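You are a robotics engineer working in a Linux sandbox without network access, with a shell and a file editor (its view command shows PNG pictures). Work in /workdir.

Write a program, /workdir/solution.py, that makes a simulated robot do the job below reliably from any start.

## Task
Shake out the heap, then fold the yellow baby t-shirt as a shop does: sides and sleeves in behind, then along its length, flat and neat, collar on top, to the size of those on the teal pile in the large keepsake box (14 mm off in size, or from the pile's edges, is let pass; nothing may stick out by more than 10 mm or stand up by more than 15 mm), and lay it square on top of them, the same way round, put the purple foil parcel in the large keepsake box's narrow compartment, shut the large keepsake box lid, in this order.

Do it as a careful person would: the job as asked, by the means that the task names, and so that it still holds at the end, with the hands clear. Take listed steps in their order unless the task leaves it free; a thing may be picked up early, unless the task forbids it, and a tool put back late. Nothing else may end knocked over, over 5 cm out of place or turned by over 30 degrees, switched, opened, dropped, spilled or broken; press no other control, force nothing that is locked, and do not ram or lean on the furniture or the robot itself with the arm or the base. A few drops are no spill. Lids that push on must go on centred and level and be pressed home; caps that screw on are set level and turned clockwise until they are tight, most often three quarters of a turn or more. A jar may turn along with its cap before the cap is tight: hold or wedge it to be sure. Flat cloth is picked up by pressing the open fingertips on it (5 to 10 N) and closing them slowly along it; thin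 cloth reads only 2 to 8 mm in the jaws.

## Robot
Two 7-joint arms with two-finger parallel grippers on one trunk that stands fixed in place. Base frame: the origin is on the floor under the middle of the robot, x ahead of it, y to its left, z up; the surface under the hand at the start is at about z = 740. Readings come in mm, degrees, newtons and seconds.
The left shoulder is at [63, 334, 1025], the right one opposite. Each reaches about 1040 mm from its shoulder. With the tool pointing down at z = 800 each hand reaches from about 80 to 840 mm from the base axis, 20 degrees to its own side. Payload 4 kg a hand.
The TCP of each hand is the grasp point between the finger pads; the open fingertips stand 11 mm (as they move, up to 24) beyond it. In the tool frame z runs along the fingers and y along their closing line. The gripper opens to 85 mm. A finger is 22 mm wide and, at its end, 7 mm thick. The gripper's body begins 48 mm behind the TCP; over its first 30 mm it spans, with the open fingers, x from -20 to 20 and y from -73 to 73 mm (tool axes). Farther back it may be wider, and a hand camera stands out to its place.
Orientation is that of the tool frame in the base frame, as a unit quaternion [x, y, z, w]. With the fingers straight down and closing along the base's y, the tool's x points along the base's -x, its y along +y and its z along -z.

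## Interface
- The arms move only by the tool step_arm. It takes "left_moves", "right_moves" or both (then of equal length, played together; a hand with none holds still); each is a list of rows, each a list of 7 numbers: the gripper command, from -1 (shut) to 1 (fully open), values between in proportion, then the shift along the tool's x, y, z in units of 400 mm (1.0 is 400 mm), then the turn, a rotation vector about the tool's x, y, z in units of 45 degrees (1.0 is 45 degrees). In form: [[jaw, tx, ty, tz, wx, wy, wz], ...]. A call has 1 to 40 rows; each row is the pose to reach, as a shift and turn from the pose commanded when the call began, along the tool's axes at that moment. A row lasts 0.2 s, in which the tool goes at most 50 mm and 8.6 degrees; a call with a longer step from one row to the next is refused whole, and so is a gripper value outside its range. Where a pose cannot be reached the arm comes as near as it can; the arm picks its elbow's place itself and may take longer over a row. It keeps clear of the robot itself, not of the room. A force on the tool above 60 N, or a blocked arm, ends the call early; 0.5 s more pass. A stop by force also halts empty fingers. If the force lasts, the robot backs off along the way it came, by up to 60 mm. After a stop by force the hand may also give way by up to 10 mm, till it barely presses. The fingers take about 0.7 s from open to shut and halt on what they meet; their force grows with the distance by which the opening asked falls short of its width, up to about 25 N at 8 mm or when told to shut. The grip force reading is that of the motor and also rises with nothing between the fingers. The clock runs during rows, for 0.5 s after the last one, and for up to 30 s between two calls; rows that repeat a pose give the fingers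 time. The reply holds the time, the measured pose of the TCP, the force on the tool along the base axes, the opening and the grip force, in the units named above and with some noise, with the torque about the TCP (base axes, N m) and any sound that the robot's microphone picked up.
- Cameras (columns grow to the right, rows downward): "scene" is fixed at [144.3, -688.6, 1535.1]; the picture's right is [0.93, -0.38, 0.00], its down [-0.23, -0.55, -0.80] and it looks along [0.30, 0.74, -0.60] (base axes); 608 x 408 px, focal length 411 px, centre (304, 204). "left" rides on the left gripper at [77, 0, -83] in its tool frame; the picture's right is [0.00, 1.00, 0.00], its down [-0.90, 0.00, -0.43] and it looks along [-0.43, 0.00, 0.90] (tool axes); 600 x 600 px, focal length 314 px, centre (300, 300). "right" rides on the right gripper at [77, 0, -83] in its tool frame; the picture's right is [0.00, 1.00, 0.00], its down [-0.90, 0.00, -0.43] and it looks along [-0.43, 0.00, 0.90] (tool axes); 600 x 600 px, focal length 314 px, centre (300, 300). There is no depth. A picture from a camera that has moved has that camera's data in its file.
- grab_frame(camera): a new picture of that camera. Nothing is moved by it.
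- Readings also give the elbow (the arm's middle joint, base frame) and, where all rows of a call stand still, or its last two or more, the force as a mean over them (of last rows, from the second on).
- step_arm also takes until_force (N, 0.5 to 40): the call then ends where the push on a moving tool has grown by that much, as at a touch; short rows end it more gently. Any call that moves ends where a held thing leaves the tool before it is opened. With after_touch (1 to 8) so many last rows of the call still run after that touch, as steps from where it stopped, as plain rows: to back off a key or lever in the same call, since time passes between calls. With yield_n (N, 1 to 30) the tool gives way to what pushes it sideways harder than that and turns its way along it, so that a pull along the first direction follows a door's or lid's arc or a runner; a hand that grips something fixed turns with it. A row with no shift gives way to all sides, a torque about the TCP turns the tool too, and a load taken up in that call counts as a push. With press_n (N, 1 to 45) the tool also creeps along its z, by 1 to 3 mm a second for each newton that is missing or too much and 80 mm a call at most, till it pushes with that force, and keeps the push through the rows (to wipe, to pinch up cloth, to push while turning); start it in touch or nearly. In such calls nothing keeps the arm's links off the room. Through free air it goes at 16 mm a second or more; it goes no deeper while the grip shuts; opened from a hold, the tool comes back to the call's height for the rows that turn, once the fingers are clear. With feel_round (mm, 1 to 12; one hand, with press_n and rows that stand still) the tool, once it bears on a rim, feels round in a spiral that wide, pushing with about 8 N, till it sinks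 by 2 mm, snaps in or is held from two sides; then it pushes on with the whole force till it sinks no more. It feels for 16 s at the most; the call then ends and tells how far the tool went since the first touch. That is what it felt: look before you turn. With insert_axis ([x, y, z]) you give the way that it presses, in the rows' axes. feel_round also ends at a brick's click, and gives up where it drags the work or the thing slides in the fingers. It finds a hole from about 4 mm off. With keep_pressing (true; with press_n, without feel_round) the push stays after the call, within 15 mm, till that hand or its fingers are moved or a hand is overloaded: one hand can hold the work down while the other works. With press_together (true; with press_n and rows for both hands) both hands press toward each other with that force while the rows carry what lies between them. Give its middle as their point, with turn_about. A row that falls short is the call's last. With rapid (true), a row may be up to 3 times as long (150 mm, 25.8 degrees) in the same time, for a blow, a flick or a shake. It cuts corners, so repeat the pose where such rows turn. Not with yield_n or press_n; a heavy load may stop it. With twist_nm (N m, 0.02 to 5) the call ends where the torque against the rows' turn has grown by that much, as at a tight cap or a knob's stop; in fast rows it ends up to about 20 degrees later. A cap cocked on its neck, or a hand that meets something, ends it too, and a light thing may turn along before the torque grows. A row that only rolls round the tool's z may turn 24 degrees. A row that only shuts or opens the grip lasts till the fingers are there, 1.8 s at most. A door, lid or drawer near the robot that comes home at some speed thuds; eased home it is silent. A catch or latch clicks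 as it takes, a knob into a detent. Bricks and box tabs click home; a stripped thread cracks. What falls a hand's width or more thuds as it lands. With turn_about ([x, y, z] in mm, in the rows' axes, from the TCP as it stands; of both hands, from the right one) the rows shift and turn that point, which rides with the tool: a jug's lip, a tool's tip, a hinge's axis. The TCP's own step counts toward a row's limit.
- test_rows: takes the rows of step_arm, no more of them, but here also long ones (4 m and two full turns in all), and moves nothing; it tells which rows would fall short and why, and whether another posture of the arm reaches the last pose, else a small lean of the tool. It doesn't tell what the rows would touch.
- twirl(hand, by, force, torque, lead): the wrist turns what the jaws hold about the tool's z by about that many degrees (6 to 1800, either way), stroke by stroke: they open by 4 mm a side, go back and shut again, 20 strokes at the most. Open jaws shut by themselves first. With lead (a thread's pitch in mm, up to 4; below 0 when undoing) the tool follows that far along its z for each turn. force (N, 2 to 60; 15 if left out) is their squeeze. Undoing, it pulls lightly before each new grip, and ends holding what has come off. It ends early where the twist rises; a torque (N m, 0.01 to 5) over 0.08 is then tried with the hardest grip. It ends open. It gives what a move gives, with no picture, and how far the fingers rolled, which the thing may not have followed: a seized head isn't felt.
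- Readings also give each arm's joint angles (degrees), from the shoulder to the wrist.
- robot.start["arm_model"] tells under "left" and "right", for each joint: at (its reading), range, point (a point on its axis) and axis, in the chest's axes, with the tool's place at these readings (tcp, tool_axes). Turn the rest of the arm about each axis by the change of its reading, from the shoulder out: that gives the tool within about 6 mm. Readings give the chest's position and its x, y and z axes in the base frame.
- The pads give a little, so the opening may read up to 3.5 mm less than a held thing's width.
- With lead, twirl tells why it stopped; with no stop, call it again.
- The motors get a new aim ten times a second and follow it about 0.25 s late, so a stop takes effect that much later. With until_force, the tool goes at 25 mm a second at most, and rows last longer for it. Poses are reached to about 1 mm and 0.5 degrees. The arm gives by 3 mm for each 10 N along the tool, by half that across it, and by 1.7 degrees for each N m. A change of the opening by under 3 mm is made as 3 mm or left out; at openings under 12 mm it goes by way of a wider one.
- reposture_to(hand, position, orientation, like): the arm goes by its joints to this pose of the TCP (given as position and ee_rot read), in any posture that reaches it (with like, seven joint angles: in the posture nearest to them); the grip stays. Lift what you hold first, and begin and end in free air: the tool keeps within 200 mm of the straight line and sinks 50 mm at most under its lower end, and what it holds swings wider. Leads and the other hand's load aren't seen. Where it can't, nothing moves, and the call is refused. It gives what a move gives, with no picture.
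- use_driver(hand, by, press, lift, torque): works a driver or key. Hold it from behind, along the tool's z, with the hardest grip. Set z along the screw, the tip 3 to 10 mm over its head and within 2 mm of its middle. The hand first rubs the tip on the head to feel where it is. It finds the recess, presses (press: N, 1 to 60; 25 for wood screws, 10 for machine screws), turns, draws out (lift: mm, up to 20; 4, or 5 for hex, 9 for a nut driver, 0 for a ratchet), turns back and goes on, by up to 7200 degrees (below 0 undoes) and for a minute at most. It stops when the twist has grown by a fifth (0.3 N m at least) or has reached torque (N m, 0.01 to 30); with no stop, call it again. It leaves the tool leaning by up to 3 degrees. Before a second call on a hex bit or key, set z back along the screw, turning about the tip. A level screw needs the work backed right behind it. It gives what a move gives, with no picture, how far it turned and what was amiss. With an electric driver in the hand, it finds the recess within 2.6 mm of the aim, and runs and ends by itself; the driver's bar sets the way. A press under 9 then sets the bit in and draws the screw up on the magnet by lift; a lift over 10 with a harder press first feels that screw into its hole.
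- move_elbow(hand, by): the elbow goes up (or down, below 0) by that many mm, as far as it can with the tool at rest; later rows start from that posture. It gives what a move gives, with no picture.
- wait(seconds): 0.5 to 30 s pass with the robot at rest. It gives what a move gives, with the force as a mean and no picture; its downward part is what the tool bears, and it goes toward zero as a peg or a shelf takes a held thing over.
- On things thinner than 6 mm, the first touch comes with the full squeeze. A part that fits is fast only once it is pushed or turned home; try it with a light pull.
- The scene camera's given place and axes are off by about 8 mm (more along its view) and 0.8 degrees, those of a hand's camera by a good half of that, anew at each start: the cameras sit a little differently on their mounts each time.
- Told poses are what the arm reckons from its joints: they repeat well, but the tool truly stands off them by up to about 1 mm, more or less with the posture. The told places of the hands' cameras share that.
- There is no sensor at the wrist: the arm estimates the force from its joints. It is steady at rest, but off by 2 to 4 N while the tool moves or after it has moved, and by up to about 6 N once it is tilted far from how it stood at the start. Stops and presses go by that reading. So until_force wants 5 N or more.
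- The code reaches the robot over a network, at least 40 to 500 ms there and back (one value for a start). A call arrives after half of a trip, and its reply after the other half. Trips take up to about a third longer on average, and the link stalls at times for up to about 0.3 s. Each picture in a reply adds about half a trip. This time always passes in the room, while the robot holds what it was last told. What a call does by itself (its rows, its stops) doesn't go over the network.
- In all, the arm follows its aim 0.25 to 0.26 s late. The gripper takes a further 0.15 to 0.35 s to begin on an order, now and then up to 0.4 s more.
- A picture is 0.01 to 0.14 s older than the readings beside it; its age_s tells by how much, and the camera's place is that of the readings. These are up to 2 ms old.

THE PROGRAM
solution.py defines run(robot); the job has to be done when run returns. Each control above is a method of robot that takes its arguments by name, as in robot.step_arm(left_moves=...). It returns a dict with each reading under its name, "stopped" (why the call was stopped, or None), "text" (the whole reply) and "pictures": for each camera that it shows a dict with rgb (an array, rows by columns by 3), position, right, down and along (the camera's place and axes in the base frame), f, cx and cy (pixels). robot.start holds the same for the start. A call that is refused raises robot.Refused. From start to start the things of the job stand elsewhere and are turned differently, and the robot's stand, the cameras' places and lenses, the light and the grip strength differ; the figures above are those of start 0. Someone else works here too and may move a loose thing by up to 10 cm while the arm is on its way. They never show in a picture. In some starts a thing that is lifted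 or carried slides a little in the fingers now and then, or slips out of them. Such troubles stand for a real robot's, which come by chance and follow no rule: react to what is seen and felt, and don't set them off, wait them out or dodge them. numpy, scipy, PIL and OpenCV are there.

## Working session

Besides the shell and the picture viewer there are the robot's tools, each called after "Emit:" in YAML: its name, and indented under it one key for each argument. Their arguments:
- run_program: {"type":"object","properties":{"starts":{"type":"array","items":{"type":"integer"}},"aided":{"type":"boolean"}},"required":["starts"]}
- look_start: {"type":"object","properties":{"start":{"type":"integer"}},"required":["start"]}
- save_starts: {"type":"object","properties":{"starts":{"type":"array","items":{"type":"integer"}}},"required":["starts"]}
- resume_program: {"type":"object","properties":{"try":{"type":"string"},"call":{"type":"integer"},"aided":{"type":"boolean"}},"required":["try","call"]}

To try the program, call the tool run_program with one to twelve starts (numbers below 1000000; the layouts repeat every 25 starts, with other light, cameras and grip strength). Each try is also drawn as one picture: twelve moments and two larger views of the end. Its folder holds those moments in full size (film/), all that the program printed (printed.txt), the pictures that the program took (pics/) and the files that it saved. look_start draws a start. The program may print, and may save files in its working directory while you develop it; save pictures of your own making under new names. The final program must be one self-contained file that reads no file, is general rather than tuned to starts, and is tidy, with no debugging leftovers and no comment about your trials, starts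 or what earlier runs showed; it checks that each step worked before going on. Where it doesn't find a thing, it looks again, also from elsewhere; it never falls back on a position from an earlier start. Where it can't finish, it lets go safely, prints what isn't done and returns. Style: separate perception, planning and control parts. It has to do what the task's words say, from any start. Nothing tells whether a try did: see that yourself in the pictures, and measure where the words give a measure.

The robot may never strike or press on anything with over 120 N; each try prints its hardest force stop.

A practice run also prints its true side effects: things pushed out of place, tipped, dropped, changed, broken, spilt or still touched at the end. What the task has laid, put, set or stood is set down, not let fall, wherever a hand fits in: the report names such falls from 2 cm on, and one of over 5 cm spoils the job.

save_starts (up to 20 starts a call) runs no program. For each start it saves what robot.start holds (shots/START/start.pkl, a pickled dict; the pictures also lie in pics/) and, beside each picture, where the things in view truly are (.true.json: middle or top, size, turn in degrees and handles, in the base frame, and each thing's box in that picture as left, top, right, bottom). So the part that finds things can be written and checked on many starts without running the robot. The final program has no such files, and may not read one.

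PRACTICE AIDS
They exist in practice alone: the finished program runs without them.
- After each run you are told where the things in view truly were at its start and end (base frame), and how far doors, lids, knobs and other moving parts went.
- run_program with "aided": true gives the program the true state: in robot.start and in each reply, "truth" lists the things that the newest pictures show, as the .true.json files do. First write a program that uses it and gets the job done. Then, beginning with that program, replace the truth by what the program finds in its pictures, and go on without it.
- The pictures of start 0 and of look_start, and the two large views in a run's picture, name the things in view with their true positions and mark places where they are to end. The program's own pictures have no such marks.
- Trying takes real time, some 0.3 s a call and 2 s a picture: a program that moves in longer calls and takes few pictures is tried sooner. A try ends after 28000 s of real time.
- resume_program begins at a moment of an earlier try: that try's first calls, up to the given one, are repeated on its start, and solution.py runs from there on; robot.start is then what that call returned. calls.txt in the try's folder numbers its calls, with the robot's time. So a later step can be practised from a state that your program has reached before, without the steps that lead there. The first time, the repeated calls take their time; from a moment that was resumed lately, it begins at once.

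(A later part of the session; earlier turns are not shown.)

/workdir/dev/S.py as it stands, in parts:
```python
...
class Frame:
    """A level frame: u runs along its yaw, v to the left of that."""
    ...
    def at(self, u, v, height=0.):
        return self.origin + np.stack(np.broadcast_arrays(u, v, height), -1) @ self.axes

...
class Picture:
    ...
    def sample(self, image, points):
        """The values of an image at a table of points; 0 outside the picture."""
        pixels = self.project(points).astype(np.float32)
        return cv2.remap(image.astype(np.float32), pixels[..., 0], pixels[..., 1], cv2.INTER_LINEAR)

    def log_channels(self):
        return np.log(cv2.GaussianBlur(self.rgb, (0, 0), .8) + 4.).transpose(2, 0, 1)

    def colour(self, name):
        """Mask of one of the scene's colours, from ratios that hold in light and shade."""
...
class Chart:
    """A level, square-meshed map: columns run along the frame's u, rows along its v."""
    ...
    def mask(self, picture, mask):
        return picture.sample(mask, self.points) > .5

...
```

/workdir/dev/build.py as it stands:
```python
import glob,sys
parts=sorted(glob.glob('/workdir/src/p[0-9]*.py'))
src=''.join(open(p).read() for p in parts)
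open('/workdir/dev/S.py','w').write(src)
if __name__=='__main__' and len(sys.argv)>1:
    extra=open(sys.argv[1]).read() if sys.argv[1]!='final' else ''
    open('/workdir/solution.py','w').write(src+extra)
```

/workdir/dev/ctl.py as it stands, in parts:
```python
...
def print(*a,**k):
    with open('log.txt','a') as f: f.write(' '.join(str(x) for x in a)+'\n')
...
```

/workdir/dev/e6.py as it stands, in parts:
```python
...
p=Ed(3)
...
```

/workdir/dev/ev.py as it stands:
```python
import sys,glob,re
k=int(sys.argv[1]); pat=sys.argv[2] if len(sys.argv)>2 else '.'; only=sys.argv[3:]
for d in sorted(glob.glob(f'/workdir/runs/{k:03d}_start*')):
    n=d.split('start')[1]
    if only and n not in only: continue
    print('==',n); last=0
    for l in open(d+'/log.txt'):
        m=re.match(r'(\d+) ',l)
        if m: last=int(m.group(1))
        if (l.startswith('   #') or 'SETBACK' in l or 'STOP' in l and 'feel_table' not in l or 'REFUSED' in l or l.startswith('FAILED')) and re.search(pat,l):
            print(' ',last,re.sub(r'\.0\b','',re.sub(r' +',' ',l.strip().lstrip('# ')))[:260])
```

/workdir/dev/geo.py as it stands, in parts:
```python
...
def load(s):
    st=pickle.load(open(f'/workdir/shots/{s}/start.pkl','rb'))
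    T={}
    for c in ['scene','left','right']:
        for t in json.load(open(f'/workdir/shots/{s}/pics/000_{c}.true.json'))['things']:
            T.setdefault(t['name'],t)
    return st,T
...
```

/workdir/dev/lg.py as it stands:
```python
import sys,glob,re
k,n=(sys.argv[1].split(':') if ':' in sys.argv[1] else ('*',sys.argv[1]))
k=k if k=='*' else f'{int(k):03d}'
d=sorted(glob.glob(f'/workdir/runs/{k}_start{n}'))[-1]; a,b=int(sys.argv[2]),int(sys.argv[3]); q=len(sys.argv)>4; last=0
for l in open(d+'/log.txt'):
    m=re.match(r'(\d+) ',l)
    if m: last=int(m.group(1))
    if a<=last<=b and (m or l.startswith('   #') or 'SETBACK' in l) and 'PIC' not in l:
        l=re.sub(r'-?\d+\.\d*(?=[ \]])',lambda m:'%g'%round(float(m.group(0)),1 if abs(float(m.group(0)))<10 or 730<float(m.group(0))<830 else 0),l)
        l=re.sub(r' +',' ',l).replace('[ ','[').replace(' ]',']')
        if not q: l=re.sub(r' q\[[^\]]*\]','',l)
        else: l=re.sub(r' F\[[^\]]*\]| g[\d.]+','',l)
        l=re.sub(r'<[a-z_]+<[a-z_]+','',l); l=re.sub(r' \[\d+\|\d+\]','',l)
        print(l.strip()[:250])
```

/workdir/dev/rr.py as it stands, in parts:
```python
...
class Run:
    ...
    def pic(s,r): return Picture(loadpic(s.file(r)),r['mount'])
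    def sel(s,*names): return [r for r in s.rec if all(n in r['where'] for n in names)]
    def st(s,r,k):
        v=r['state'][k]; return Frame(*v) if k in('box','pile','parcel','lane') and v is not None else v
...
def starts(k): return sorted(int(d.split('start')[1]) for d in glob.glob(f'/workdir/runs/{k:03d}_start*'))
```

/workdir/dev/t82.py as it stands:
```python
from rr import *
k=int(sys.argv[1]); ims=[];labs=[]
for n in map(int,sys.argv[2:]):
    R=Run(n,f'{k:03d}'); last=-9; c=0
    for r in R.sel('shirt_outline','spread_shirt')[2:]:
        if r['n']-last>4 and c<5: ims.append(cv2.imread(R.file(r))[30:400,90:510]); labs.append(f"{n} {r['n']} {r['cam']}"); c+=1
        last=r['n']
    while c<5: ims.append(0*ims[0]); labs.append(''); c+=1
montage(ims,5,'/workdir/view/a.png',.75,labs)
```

View /workdir/view/a.png

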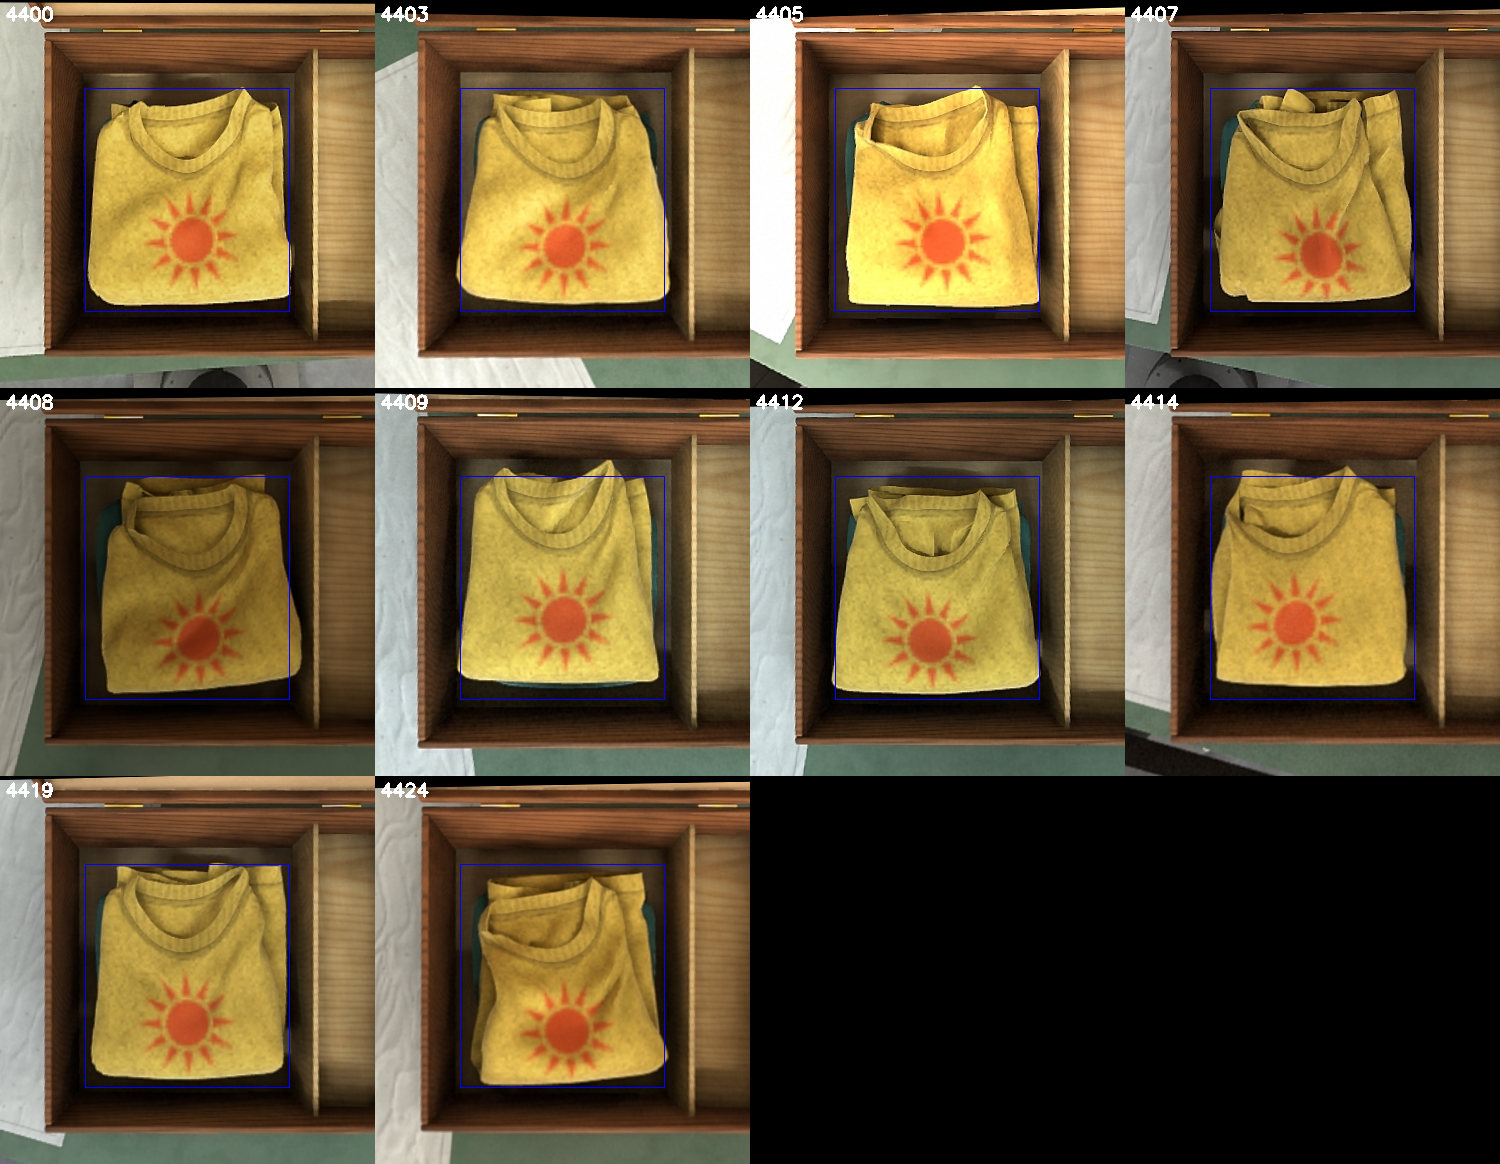

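```bash
cd /workdir/dev; python3 lg.py 36:4423 60 113 | grep -v "PIC" | cut -c1-250 | tail -60; python3 ev.py 036 "T stack|neaten_strip" | cut -c1-250
```

```text
# pile_moved False
# pile_moved False
68 take_cloth step 8 l[534 -2.7 799.5 -7.7 10 -1.4] F[-1.7 -1.8 0.6] w32 el62 g0 r[400 -363 1160 -20 7.8 0] F[0 0.4 0.6] w32 el11 g0
69 take_cloth step 13 l[534 -2.7 745.5 -7.8 10 -1.6] F[-0.2 -0.9 0.1] w2.3 el60 g40
70 carry_cloth step 14 l[562 200 752 -7.4 5.4 -36] F[-1.3 -1.7 1.4] w2.3 el214 g40
71 turn_over step 7 l[565 228 821.4 -7.4 5.5 -36] F[-0.9 -1.9 0.6] w20 el216 g0.1
# turn_over [155.5, -173.1, 71.0, 13.0, 25]
72 send move 0 l[565 227 821.2 -7.5 5.5 -36] F[-2.3 -0.8 0.4] w20 el63 g0.1
73 send step 7 l[459 169 1111 -8 16 -0.2] F[0.5 -1.7 0.7] w85 el7 g0 r[399 -230 1160 -20 7.8 -0.2] F[-0.3 -1.5 0.5] w85 el3 g0.1
75 send step 3 l[566 170 1128 -7.7 0.2 -0.2] F[-2.2 0.3 -0.1] w85 el18 g0 r[399 -230 1160 -20 7.8 -0.1] F[-0.8 -0.3 0.7] w85 el3 g0.1
# pile_moved False
# pile_moved False
# fold_side done
77 take_cloth step 9 l[747.5 271 802.1 -7.8 0.1 -0.1] F[0.2 -1.9 2] w32 el17 g0.2 r[399 -230 1160 -20 7.8 -0.1] F[-0.8 -0.5 1] w32 el3 g0
78 take_cloth step 13 l[746.6 271 743.7 -7.8 0 -0] F[-0.2 -0.4 -0.2] w2.3 el17 g40
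79 carry_cloth step 9 l[730.8 154 752 -7.4 16 21] F[-1.7 0.1 1.3] w2.3 el22 g41
80 turn_over step 7 l[728 130 819.9 -7.3 18 16] F[-1 -1.1 -0.3] w20 el17 g0.1
# turn_over [330.0, 125.9, 67.0, 11.0, 22]
81 send step 9 l[458 169 1111 -8.1 16 -0.1] F[-1 -1.4 1] w85 el1 g0.2 r[399 -230 1160 -20 7.7 -0.1] F[-1.2 -0.3 0.5] w85 el3 g0.1
83 send step 3 l[566 170 1127 -8 0.1 0.2] F[-2.3 -2.7 0.9] w85 el4 g0 r[400 -230 1160 -20 7.8 -0.1] F[-1.5 -0.4 0.4] w85 el3 g0.1
# pile_moved False
# pile_moved False
85 take_cloth step 8 l[555 303 800.1 -7.6 0.1 0.1] F[-0.8 -0.4 0.9] w32 el5 g0.1 r[400 -230 1160 -20 7.7 0] F[-1 -0.3 0.3] w32 el3 g0
86 take_cloth step 13 l[554 303 743.8 -7.6 0.1 -0] F[-1.5 -1.1 0.9] w1.7 el5 g40
87 carry_cloth step 10 l[538 181 753.2 -7.7 4.8 35] F[-2.3 -0.2 2.3] w1.7 el73 g40
88 turn_over step 7 l[534 154 821.7 -7.7 4.8 34] F[-2.7 -0.8 -0.4] w20 el66 g0.1
# turn_over [135.0, 132.7, 71.0, 13.0, 25]
89 send step 7 l[459 169 1111 -8.1 16 0] F[-2 -0.6 1.9] w85 el9 g0 r[399 -230 1160 -20 7.8 -0.2] F[-1.2 -1.2 0.8] w85 el3 g0.1
91 send step 3 l[566 169 1128 -8 0.2 -0] F[-1.2 -1.1 1.4] w85 el31 g0.2 r[400 -230 1160 -20 7.9 -0.2] F[-0.6 -1 1.2] w85 el3 g0.1
# pile_moved False
# pile_moved False
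# fold_side done
93 send step 11 l[552 260 800.8 82 0.2 -0] F[-0.6 -2.1 0.8] w36 el115 g0.1 r[400 -230 1160 -20 7.8 -0.2] F[-0.3 -0.6 1] w36 el3 g0.1
94 send move 0 l[552 261 800.9 82 0.2 -0] F[-2.6 -0.3 1] w36 el67 g0.1
95 stroke_in step 14 l[546 217 795.8 82 0.2 -0] F[-1.4 -1.4 -0.3] w36 el68 g0.1
# stroke_in [1.0, 120.0, 82]
96 send step 3 l[562 87 800.7 82 -0.1 0.2] F[-0.7 -0.7 0.9] w36 el69 g0.2 r[399 -274 1160 -20 7.8 -0.2] F[-0.6 -0.9 0.3] w36 el5 g0
97 stroke_in step 14 l[568 128 796.5 82 0.1 -0.1] F[-1.3 -0.7 -0.2] w36 el69 g0
# stroke_in [-1.0, 155.0, 81]
98 send step 13 l[459 170 1111 -8.1 16 -0.1] F[-1.3 -2.2 0.9] w85 el4 g0.2 r[400 -230 1160 -20 7.7 -0.3] F[-0.5 -1 0.5] w85 el3 g0.1
100 send step 3 l[566 169 1128 -7.9 0.5 -0] F[-2 -0.9 1.3] w85 el18 g0.1 r[400 -230 1160 -20 7.9 -0.3] F[0.1 0 1] w85 el3 g0.2
# pile_moved False
# pile_moved False
102 send step 7 l[493 209 802.3 -6.4 0.3 -0] F[-1.2 -1.3 1] w45 el27 g0.1 r[400 -230 1160 -20 7.7 -0.3] F[0.4 0.5 0.6] w44 el3 g0.1
103 pat step 40 l[551 147 787.9 -6.4 0.2 -0] F[-0.9 -1.8 0.3] w45 el32 g0
104 pat step 20 l[658 196 788.3 -6.3 0.2 -0] F[-1 -3.2 -1.3] w45 el26 g0
105 send step 9 l[459 169 1111 -8 16 0] F[-1.9 -2.7 0.5] w85 el5 g0.1 r[400 -230 1160 -20 7.9 -0] F[-0.5 -1.4 0.9] w85 el3 g0
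107 send step 3 l[566 169 1128 -7.8 0.1 0.1] F[-1.5 -1.2 -0.3] w85 el21 g0.1 r[400 -230 1160 -20 8 -0] F[-0.4 -1 1.5] w85 el4 g0
# pile_moved False
# pile_moved False
# neaten_strip [[56.0, 67.0, 73.0, 76.0, 76.0, 75.0, 71.0, 69.0, 66.0, 60.0, 57], [69.0, 72.0, 74.0, 73.0, 75.0, 75.0, 73.0, 69.0, 64.0, 60.0, 55]]
109 send step 5 l[399 230 1159 20 8.3 -0.2] F[-0.4 -2.4 1.3] w85 el3 g0.1 r[528 -210 1107 22 7.7 -0.1] F[-0.9 -1 0.6] w85 el3 g0.1
# measure_box done
# plan_last_fold ({'left': 332.7, 'right': 330.3}, 'half', 46.0, 'strip', [418.8, 184.5, 740], -5.9, {'left': [[80.3, 1.0, 5.6], [83.0, -0.1, -0.7], [83.0, 19.8, -3.1], [106.9, -2.7, -4.9]], 'right': [[-136.3, 11.7, 11], [-95.0, 0.6, 6.5], [-95.0, 14
111 take_cloth step 24 l[756.6 201 802.7 81 1 6.8] F[5.1 1.6 -6.7] w39 el25 g0 r[744.8 112 821.8 -136 13 12] F[-9.3 -4.5 18] w40 el32 g0.4
# fold_onto_pile raised a move ended early: out of reach
SETBACK Setback('a move ended early: out of reach') ['stack_shirt', 'new', 'fold_onto_pile', 'take_cloth', 'travel', 'play']
112 put_down_cloth wait 0 l[753.1 200 793.2 81 0.2 6.8] F[2 -0.4 -8.2] w39 el26 g0.1 r[743.9 111 811.9 -136 13 12] F[-3.4 -1.5 10] w40 el32 g0.1
# let_go Setback('a move ended early: out of reach') ['_lg', 'put_down_cloth', '_put']
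113 let_go wait 0 l[753 200 793 81 0.1 6.7] F[2.4 -0.3 -8.5] w39 el26 g0 r[743.8 111 811.8 -136 13 12] F[-3.7 -1.9 10] w40 el32 g0.1
== 4400
  108 neaten_strip [[68, 72, 75, 77, 76, 75, 72, 71, 72, 70, 69], [71, 73, 75, 73, 77, 77, 75, 72, 70, 69, 64]]
  143 T stack corners [[-74, -80, 5], [83, -69, 7], [82, 64, 4], [-75, 72, 10]] own [[74, 11, 10], [77, -20, 10], [-6, 31, 25], [-27, -37, 10]] neck [80, -3, 14] top 35 teal [[4, -1], [9, -5]]
  151 T stack corners [[-75, -79, 3], [83, -69, 7], [82, 64, 4], [-78, 69, 0]] own [[74, 10, 10], [77, -20, 10], [-8, 32, 23], [-27, -37, 10]] neck [79, -1, 14] top 29 teal [[4, -1], [9, -5]]
== 4403
  115 neaten_strip [[70, 74, 77, 78, 80, 79, 74, 66, 65, 61, 59], [67, 75, 79, 75, 77, 76, 71, 69, 65, 61, 58]]
  151 T stack corners [[-80, -80, 6], [85, -52, 5], [86, 55, 1], [-73, 78, 12]] own [[78, 39, 15], [59, -2, 9], [-52, 5, 11], [-30, -35, 18]] neck [69, 10, 14] top 37 teal [[0, -1], [6, -5]]
  159 T stack corners [[-80, -80, 5], [85, -52, 5], [86, 55, 1], [-72, 77, 11]] own [[78, 38, 14], [59, -3, 9], [-52, 6, 11], [-30, -36, 14]] neck [70, 9, 14] top 33 teal [[0, -1], [6, -5]]
  167 T stack corners [[-80, -80, 5], [85, -52, 5], [86, 55, 1], [-73, 78, 8]] own [[78, 38, 14], [59, -3, 9], [-52, 6, 11], [-29, -36, 14]] neck [70, 9, 14] top 31 teal [[0, -1], [6, -5]]
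== 4405
  99 neaten_strip [[64, 68, 70, 74, 75, 75, 75, 74, 70, 65, 62], [61, 66, 71, 73, 74, 75, 75, 74, 70, 68, 67]]
  136 T stack corners [[-79, 69, 14], [-81, -81, 8], [78, -81, 4], [80, 53, 5]] own [[76, 4, 12], [79, -32, 12], [-28, 44, 17], [-19, -47, 10]] neck [78, 11, 15] top 34 teal [[2, -1], [7, 1]]
  144 T stack corners [[-79, 69, 12], [-81, -81, 7], [78, -81, 5], [80, 53, 4]] own [[76, 4, 12], [79, -32, 12], [-28, 44, 16], [-20, -48, 11]] neck [78, 12, 16] top 31 teal [[2, -1], [7, 1]]
== 4407
  102 neaten_strip [[54, 61, 67, 69, 72, 69, 70, 72, 61, 54, 55], [52, 60, 67, 69, 74, 74, 69, 67, 66, 61, 58]]
  140 T stack corners [[-75, 66, 16], [-69, -81, 8], [90, -67, 12], [80, 48, 2]] own [[87, 12, 15], [80, -22, 11], [-36, 26, 20], [-41, -40, 10]] neck [68, 12, 21] top 38 teal [[2, -1], [8, 3]]
== 4408
  101 neaten_strip [[67, 72, 74, 74, 70, 70, 68, 67, 65, 61, 55], [63, 67, 72, 75, 75, 73, 69, 65, 65, 60, 55]]
  135 T stack corners [[-81, 61, 15], [-65, -88, 16], [90, -62, 15], [89, 46, 4]] own [[78, -4, 15], [80, -8, 14], [-30, 25, 16], [-26, -51, 9]] neck [73, 2, 18] top 34 teal [[1, -2], [8, 3]]
  143 T stack corners [[-83, 60, 11], [-73, -81, 4], [90, -62, 16], [88, 46, 3]] own [[78, -5, 15], [80, -9, 14], [-30, 25, 16], [-26, -51, 9]] neck [72, 2, 18] top 30 teal [[2, -2], [8, 3]]
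== 4409
  101 neaten_strip [[62, 67, 70, 72, 76, 76, 76, 74, 69, 66, 61], [60, 64, 71, 74, 75, 75, 74, 73, 71, 67, 65]]
  140 T stack corners [[-74, -78, 13], [88, -69, 1], [76, 63, 12], [-70, 74, 8]] own [[85, -2, 15], [74, -12, 14], [-31, 25, 13], [-15, -43, 9]] neck [79, -1, 23] top 35 teal [[-1, -6], [4, -11]]
  148 T stack corners [[-74, -76, 11], [88, -70, 1], [73, 65, 12], [-70, 73, 8]] own [[85, -2, 14], [74, -14, 14], [-30, 24, 13], [-14, -43, 9]] neck [79, 0, 17] top 31 teal [[-1, -6], [4, -11]]
== 4412
  108 neaten_strip [[69, 72, 75, 76, 75, 75, 72, 70, 68, 68, 67], [61, 67, 72, 76, 78, 74, 75, 70, 67, 63, 59]]
  142 T stack corners [[-77, 86, 11], [-72, -79, 2], [81, -61, 13], [72, 73, 12]] own [[74, 14, 13], [68, -8, 10], [-38, 37, 18], [-36, -39, 10]] neck [73, 10, 18] top 36 teal [[3, 0], [9, 5]]
  151 T stack corners [[-78, 86, 11], [-72, -78, 1], [81, -60, 13], [72, 73, 12]] own [[74, 14, 13], [68, -8, 10], [-38, 37, 18], [-36, -39, 10]] neck [73, 10, 18] top 34 teal [[3, 0], [9, 5]]
  159 T stack corners [[-78, 86, 11], [-76, -75, 9], [81, -60, 13], [72, 73, 12]] own [[74, 14, 13], [68, -8, 10], [-38, 37, 18], [-36, -39, 10]] neck [73, 10, 18] top 33 teal [[3, 0], [9, 5]]
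== 4414
  109 neaten_strip [[69, 74, 74, 73, 70, 70, 71, 72, 72, 68, 64], [57, 65, 72, 75, 75, 74, 74, 70, 69, 67, 64]]
  154 T stack corners [[-71, 74, 22], [-73, -70, 5], [84, -65, 5], [94, 56, 14]] own [[88, 6, 17], [73, -9, 14], [-12, 26, 17], [-37, -19, 14]] neck [83, 11, 16] top 39 teal [[2, -1], [9, 4]]
  164 T stack corners [[-72, 76, 19], [-74, -68, 5], [84, -63, 4], [93, 57, 14]] own [[88, 7, 16], [73, -8, 13], [-11, 27, 15], [-36, -17, 14]] neck [83, 14, 16] top 36 teal [[2, -1], [9, 4]]
  174 T stack corners [[-72, 77, 19], [-74, -66, 5], [84, -62, 4], [93, 58, 14]] own [[88, 9, 16], [73, -6, 13], [-11, 29, 16], [-37, -16, 14]] neck [82, 17, 16] top 35 teal [[2, -1], [9, 4]]
== 4416
== 4419
  122 neaten_strip [[63, 68, 71, 74, 76, 77, 75, 73, 72, 67, 63], [60, 70, 73, 74, 73, 73, 74, 74, 74, 70, 67]]
  157 T stack corners [[-71, 72, 27], [-75, -70, 8], [91, -71, 14], [88, 57, 12]] own [[75, -4, 8], [89, -35, 14], [-37, 35, 21], [-35, -25, 9]] neck [74, -1, 12] top 34 teal [[2, 1], [9, 6]]
  165 T stack corners [[-73, 69, 18], [-76, -70, 8], [91, -71, 14], [89, 58, 11]] own [[75, -4, 8], [89, -35, 14], [-36, 34, 18], [-35, -25, 9]] neck [74, -1, 12] top 33 teal [[2, 1], [9, 6]]
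== 4423
  108 neaten_strip [[56, 67, 73, 76, 76, 75, 71, 69, 66, 60, 57], [69, 72, 74, 73, 75, 75, 73, 69, 64, 60, 55]]
== 4424
  107 neaten_strip [[59, 62, 66, 70, 73, 74, 75, 71, 70, 67, 61], [52, 59, 65, 71, 75, 76, 74, 71, 70, 68, 64]]
  142 T stack corners [[-83, 66, 7], [-70, -77, 11], [87, -61, 12], [81, 60, 8]] own [[71, 6, 10], [77, -10, 18], [-44, 46, 21], [-32, -62, 10]] neck [67, 19, 17] top 44 teal [[4, -1], [10, 1]]
  152 T stack corners [[-83, 66, 7], [-64, -83, 16], [88, -61, 11], [81, 60, 6]] own [[71, 6, 10], [77, -10, 17], [-45, 47, 17], [-32, -63, 9]] neck [68, 19, 15] top 33 teal [[4, -1], [10, 1]]
  160 T stack corners [[-83, 66, 7], [-65, -82, 15], [88, -61, 11], [81, 60, 6]] own [[71, 6, 10], [77, -10, 17], [-45, 46, 17], [-31, -63, 9]] neck [68, 18, 15] top 32 teal [[4, -1], [10, 1]]
```

```bash
cd /workdir/dev; cat > t86.py <<'E'
from rr import *
for k in (35,36):
  for n in starts(k):
    R=Run(n,f'{k:03d}'); rs=R.sel('measure_stack','neaten_stack')
    for idx in range(len(rs)//3):
        r=rs[3*idx+1]; p=R.pic(r); pile=R.st(r,'pile')
        chart = Chart(Frame(pile.at(0., 0., 15.), pile.yaw), 75, 60, 1.)
        a,b,c=p.log_channels(); red=p.sample(a-b,chart.points)
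        pr=chart.mask(p,p.colour('print'))
        m=np.median(red)
        print(n,idx,pr.sum(),np.round([chart.u[pr].mean(),chart.v[pr].mean()]) if pr.any() else '', 'red median %.2f p97 %.2f'%(m,np.percentile(red,97)),(red>m+.25).sum(),end=' | ')
    print()
E
python3 t86.py; python3 - <<'E'
import json,glob
for f in sorted(glob.glob('/workdir/shots/16/*.true.json')+glob.glob('/workdir/shots/16/pics/*.true.json')):
    for t in json.load(open(f)) if isinstance(json.load(open(f)),list) else json.load(open(f))['things']:
        if 'teal' in t['name']: print(t)
E
python3 t82.py 36 4416 4419 4423
```

```text
4300 0 1293 [-15.   5.] red median 0.18 p97 0.82 1800 | 4300 1 1211 [-18.   5.] red median 0.18 p97 0.81 1692 | 
4301 0 1303 [-34.  -1.] red median 0.17 p97 0.83 1826 | 4301 1 1324 [-34.  -2.] red median 0.17 p97 0.83 1822 | 
4302 0 1329 [-34.   3.] red median 0.20 p97 0.84 1726 | 4302 1 1339 [-34.   3.] red median 0.19 p97 0.83 1725 | 
4303 0 1453 [-26.  18.] red median 0.20 p97 0.86 1834 | 4303 1 1416 [-26.  17.] red median 0.20 p97 0.85 1814 | 
4305 0 1525 [-17.   2.] red median 0.21 p97 0.88 1907 | 

4311 0 1456 [-25.  -8.] red median 0.21 p97 0.86 1776 | 4311 1 1355 [-25.  -6.] red median 0.21 p97 0.82 1707 | 

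4315 0 1304 [-32.   3.] red median 0.19 p97 0.83 1697 | 4315 1 1198 [-33.   2.] red median 0.19 p97 0.84 1611 | 
4316 0 1402 [-35.  -0.] red median 0.19 p97 0.87 1851 | 4316 1 1388 [-35.  -1.] red median 0.19 p97 0.86 1821 | 

4323 0 1554 [-22.   6.] red median 0.21 p97 0.86 1885 | 4323 1 1425 [-23.   8.] red median 0.20 p97 0.86 1849 | 4323 2 1418 [-23.   8.] red median 0.20 p97 0.87 1812 | 
4400 0 1297 [-32.  -4.] red median 0.18 p97 0.79 1762 | 4400 1 1211 [-33.  -4.] red median 0.18 p97 0.74 1615 | 
4403 0 1284 [-37.  -2.] red median 0.19 p97 0.81 1673 | 4403 1 1288 [-37.  -2.] red median 0.19 p97 0.82 1706 | 4403 2 1247 [-37.  -1.] red median 0.19 p97 0.80 1647 | 
4405 0 1349 [-33.  -3.] red median 0.20 p97 0.83 1676 | 4405 1 1391 [-34.  -2.] red median 0.22 p97 0.83 1649 | 
4407 0 1347 [-43.  -6.] red median 0.19 p97 0.85 1747 | 
4408 0 1521 [-40.  -9.] red median 0.24 p97 0.91 1766 | 4408 1 1515 [-41.  -6.] red median 0.23 p97 0.89 1748 | 
4409 0 1335 [-25.  -1.] red median 0.14 p97 0.80 1934 | 4409 1 1263 [-26.  -1.] red median 0.13 p97 0.79 1862 | 
4412 0 1181 [-42.   6.] red median 0.13 p97 0.79 1790 | 4412 1 1198 [-42.   7.] red median 0.12 p97 0.77 1788 | 4412 2 1180 [-42.   6.] red median 0.13 p97 0.77 1772 | 
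4414 0 1375 [-28.  15.] red median 0.20 p97 0.82 1775 | 4414 1 1337 [-29.  17.] red median 0.20 p97 0.84 1728 | 4414 2 1279 [-30.  18.] red median 0.20 p97 0.82 1684 | 

4419 0 1332 [-37.   0.] red median 0.17 p97 0.83 1801 | 4419 1 1260 [-38.   0.] red median 0.17 p97 0.80 1761 | 

4424 0 1554 [-44.  -4.] red median 0.25 p97 0.91 1757 | 4424 1 1438 [-43.  -2.] red median 0.24 p97 0.91 1705 | 4424 2 1466 [-44.  -2.] red median 0.24 p97 0.90 1730 | 
```

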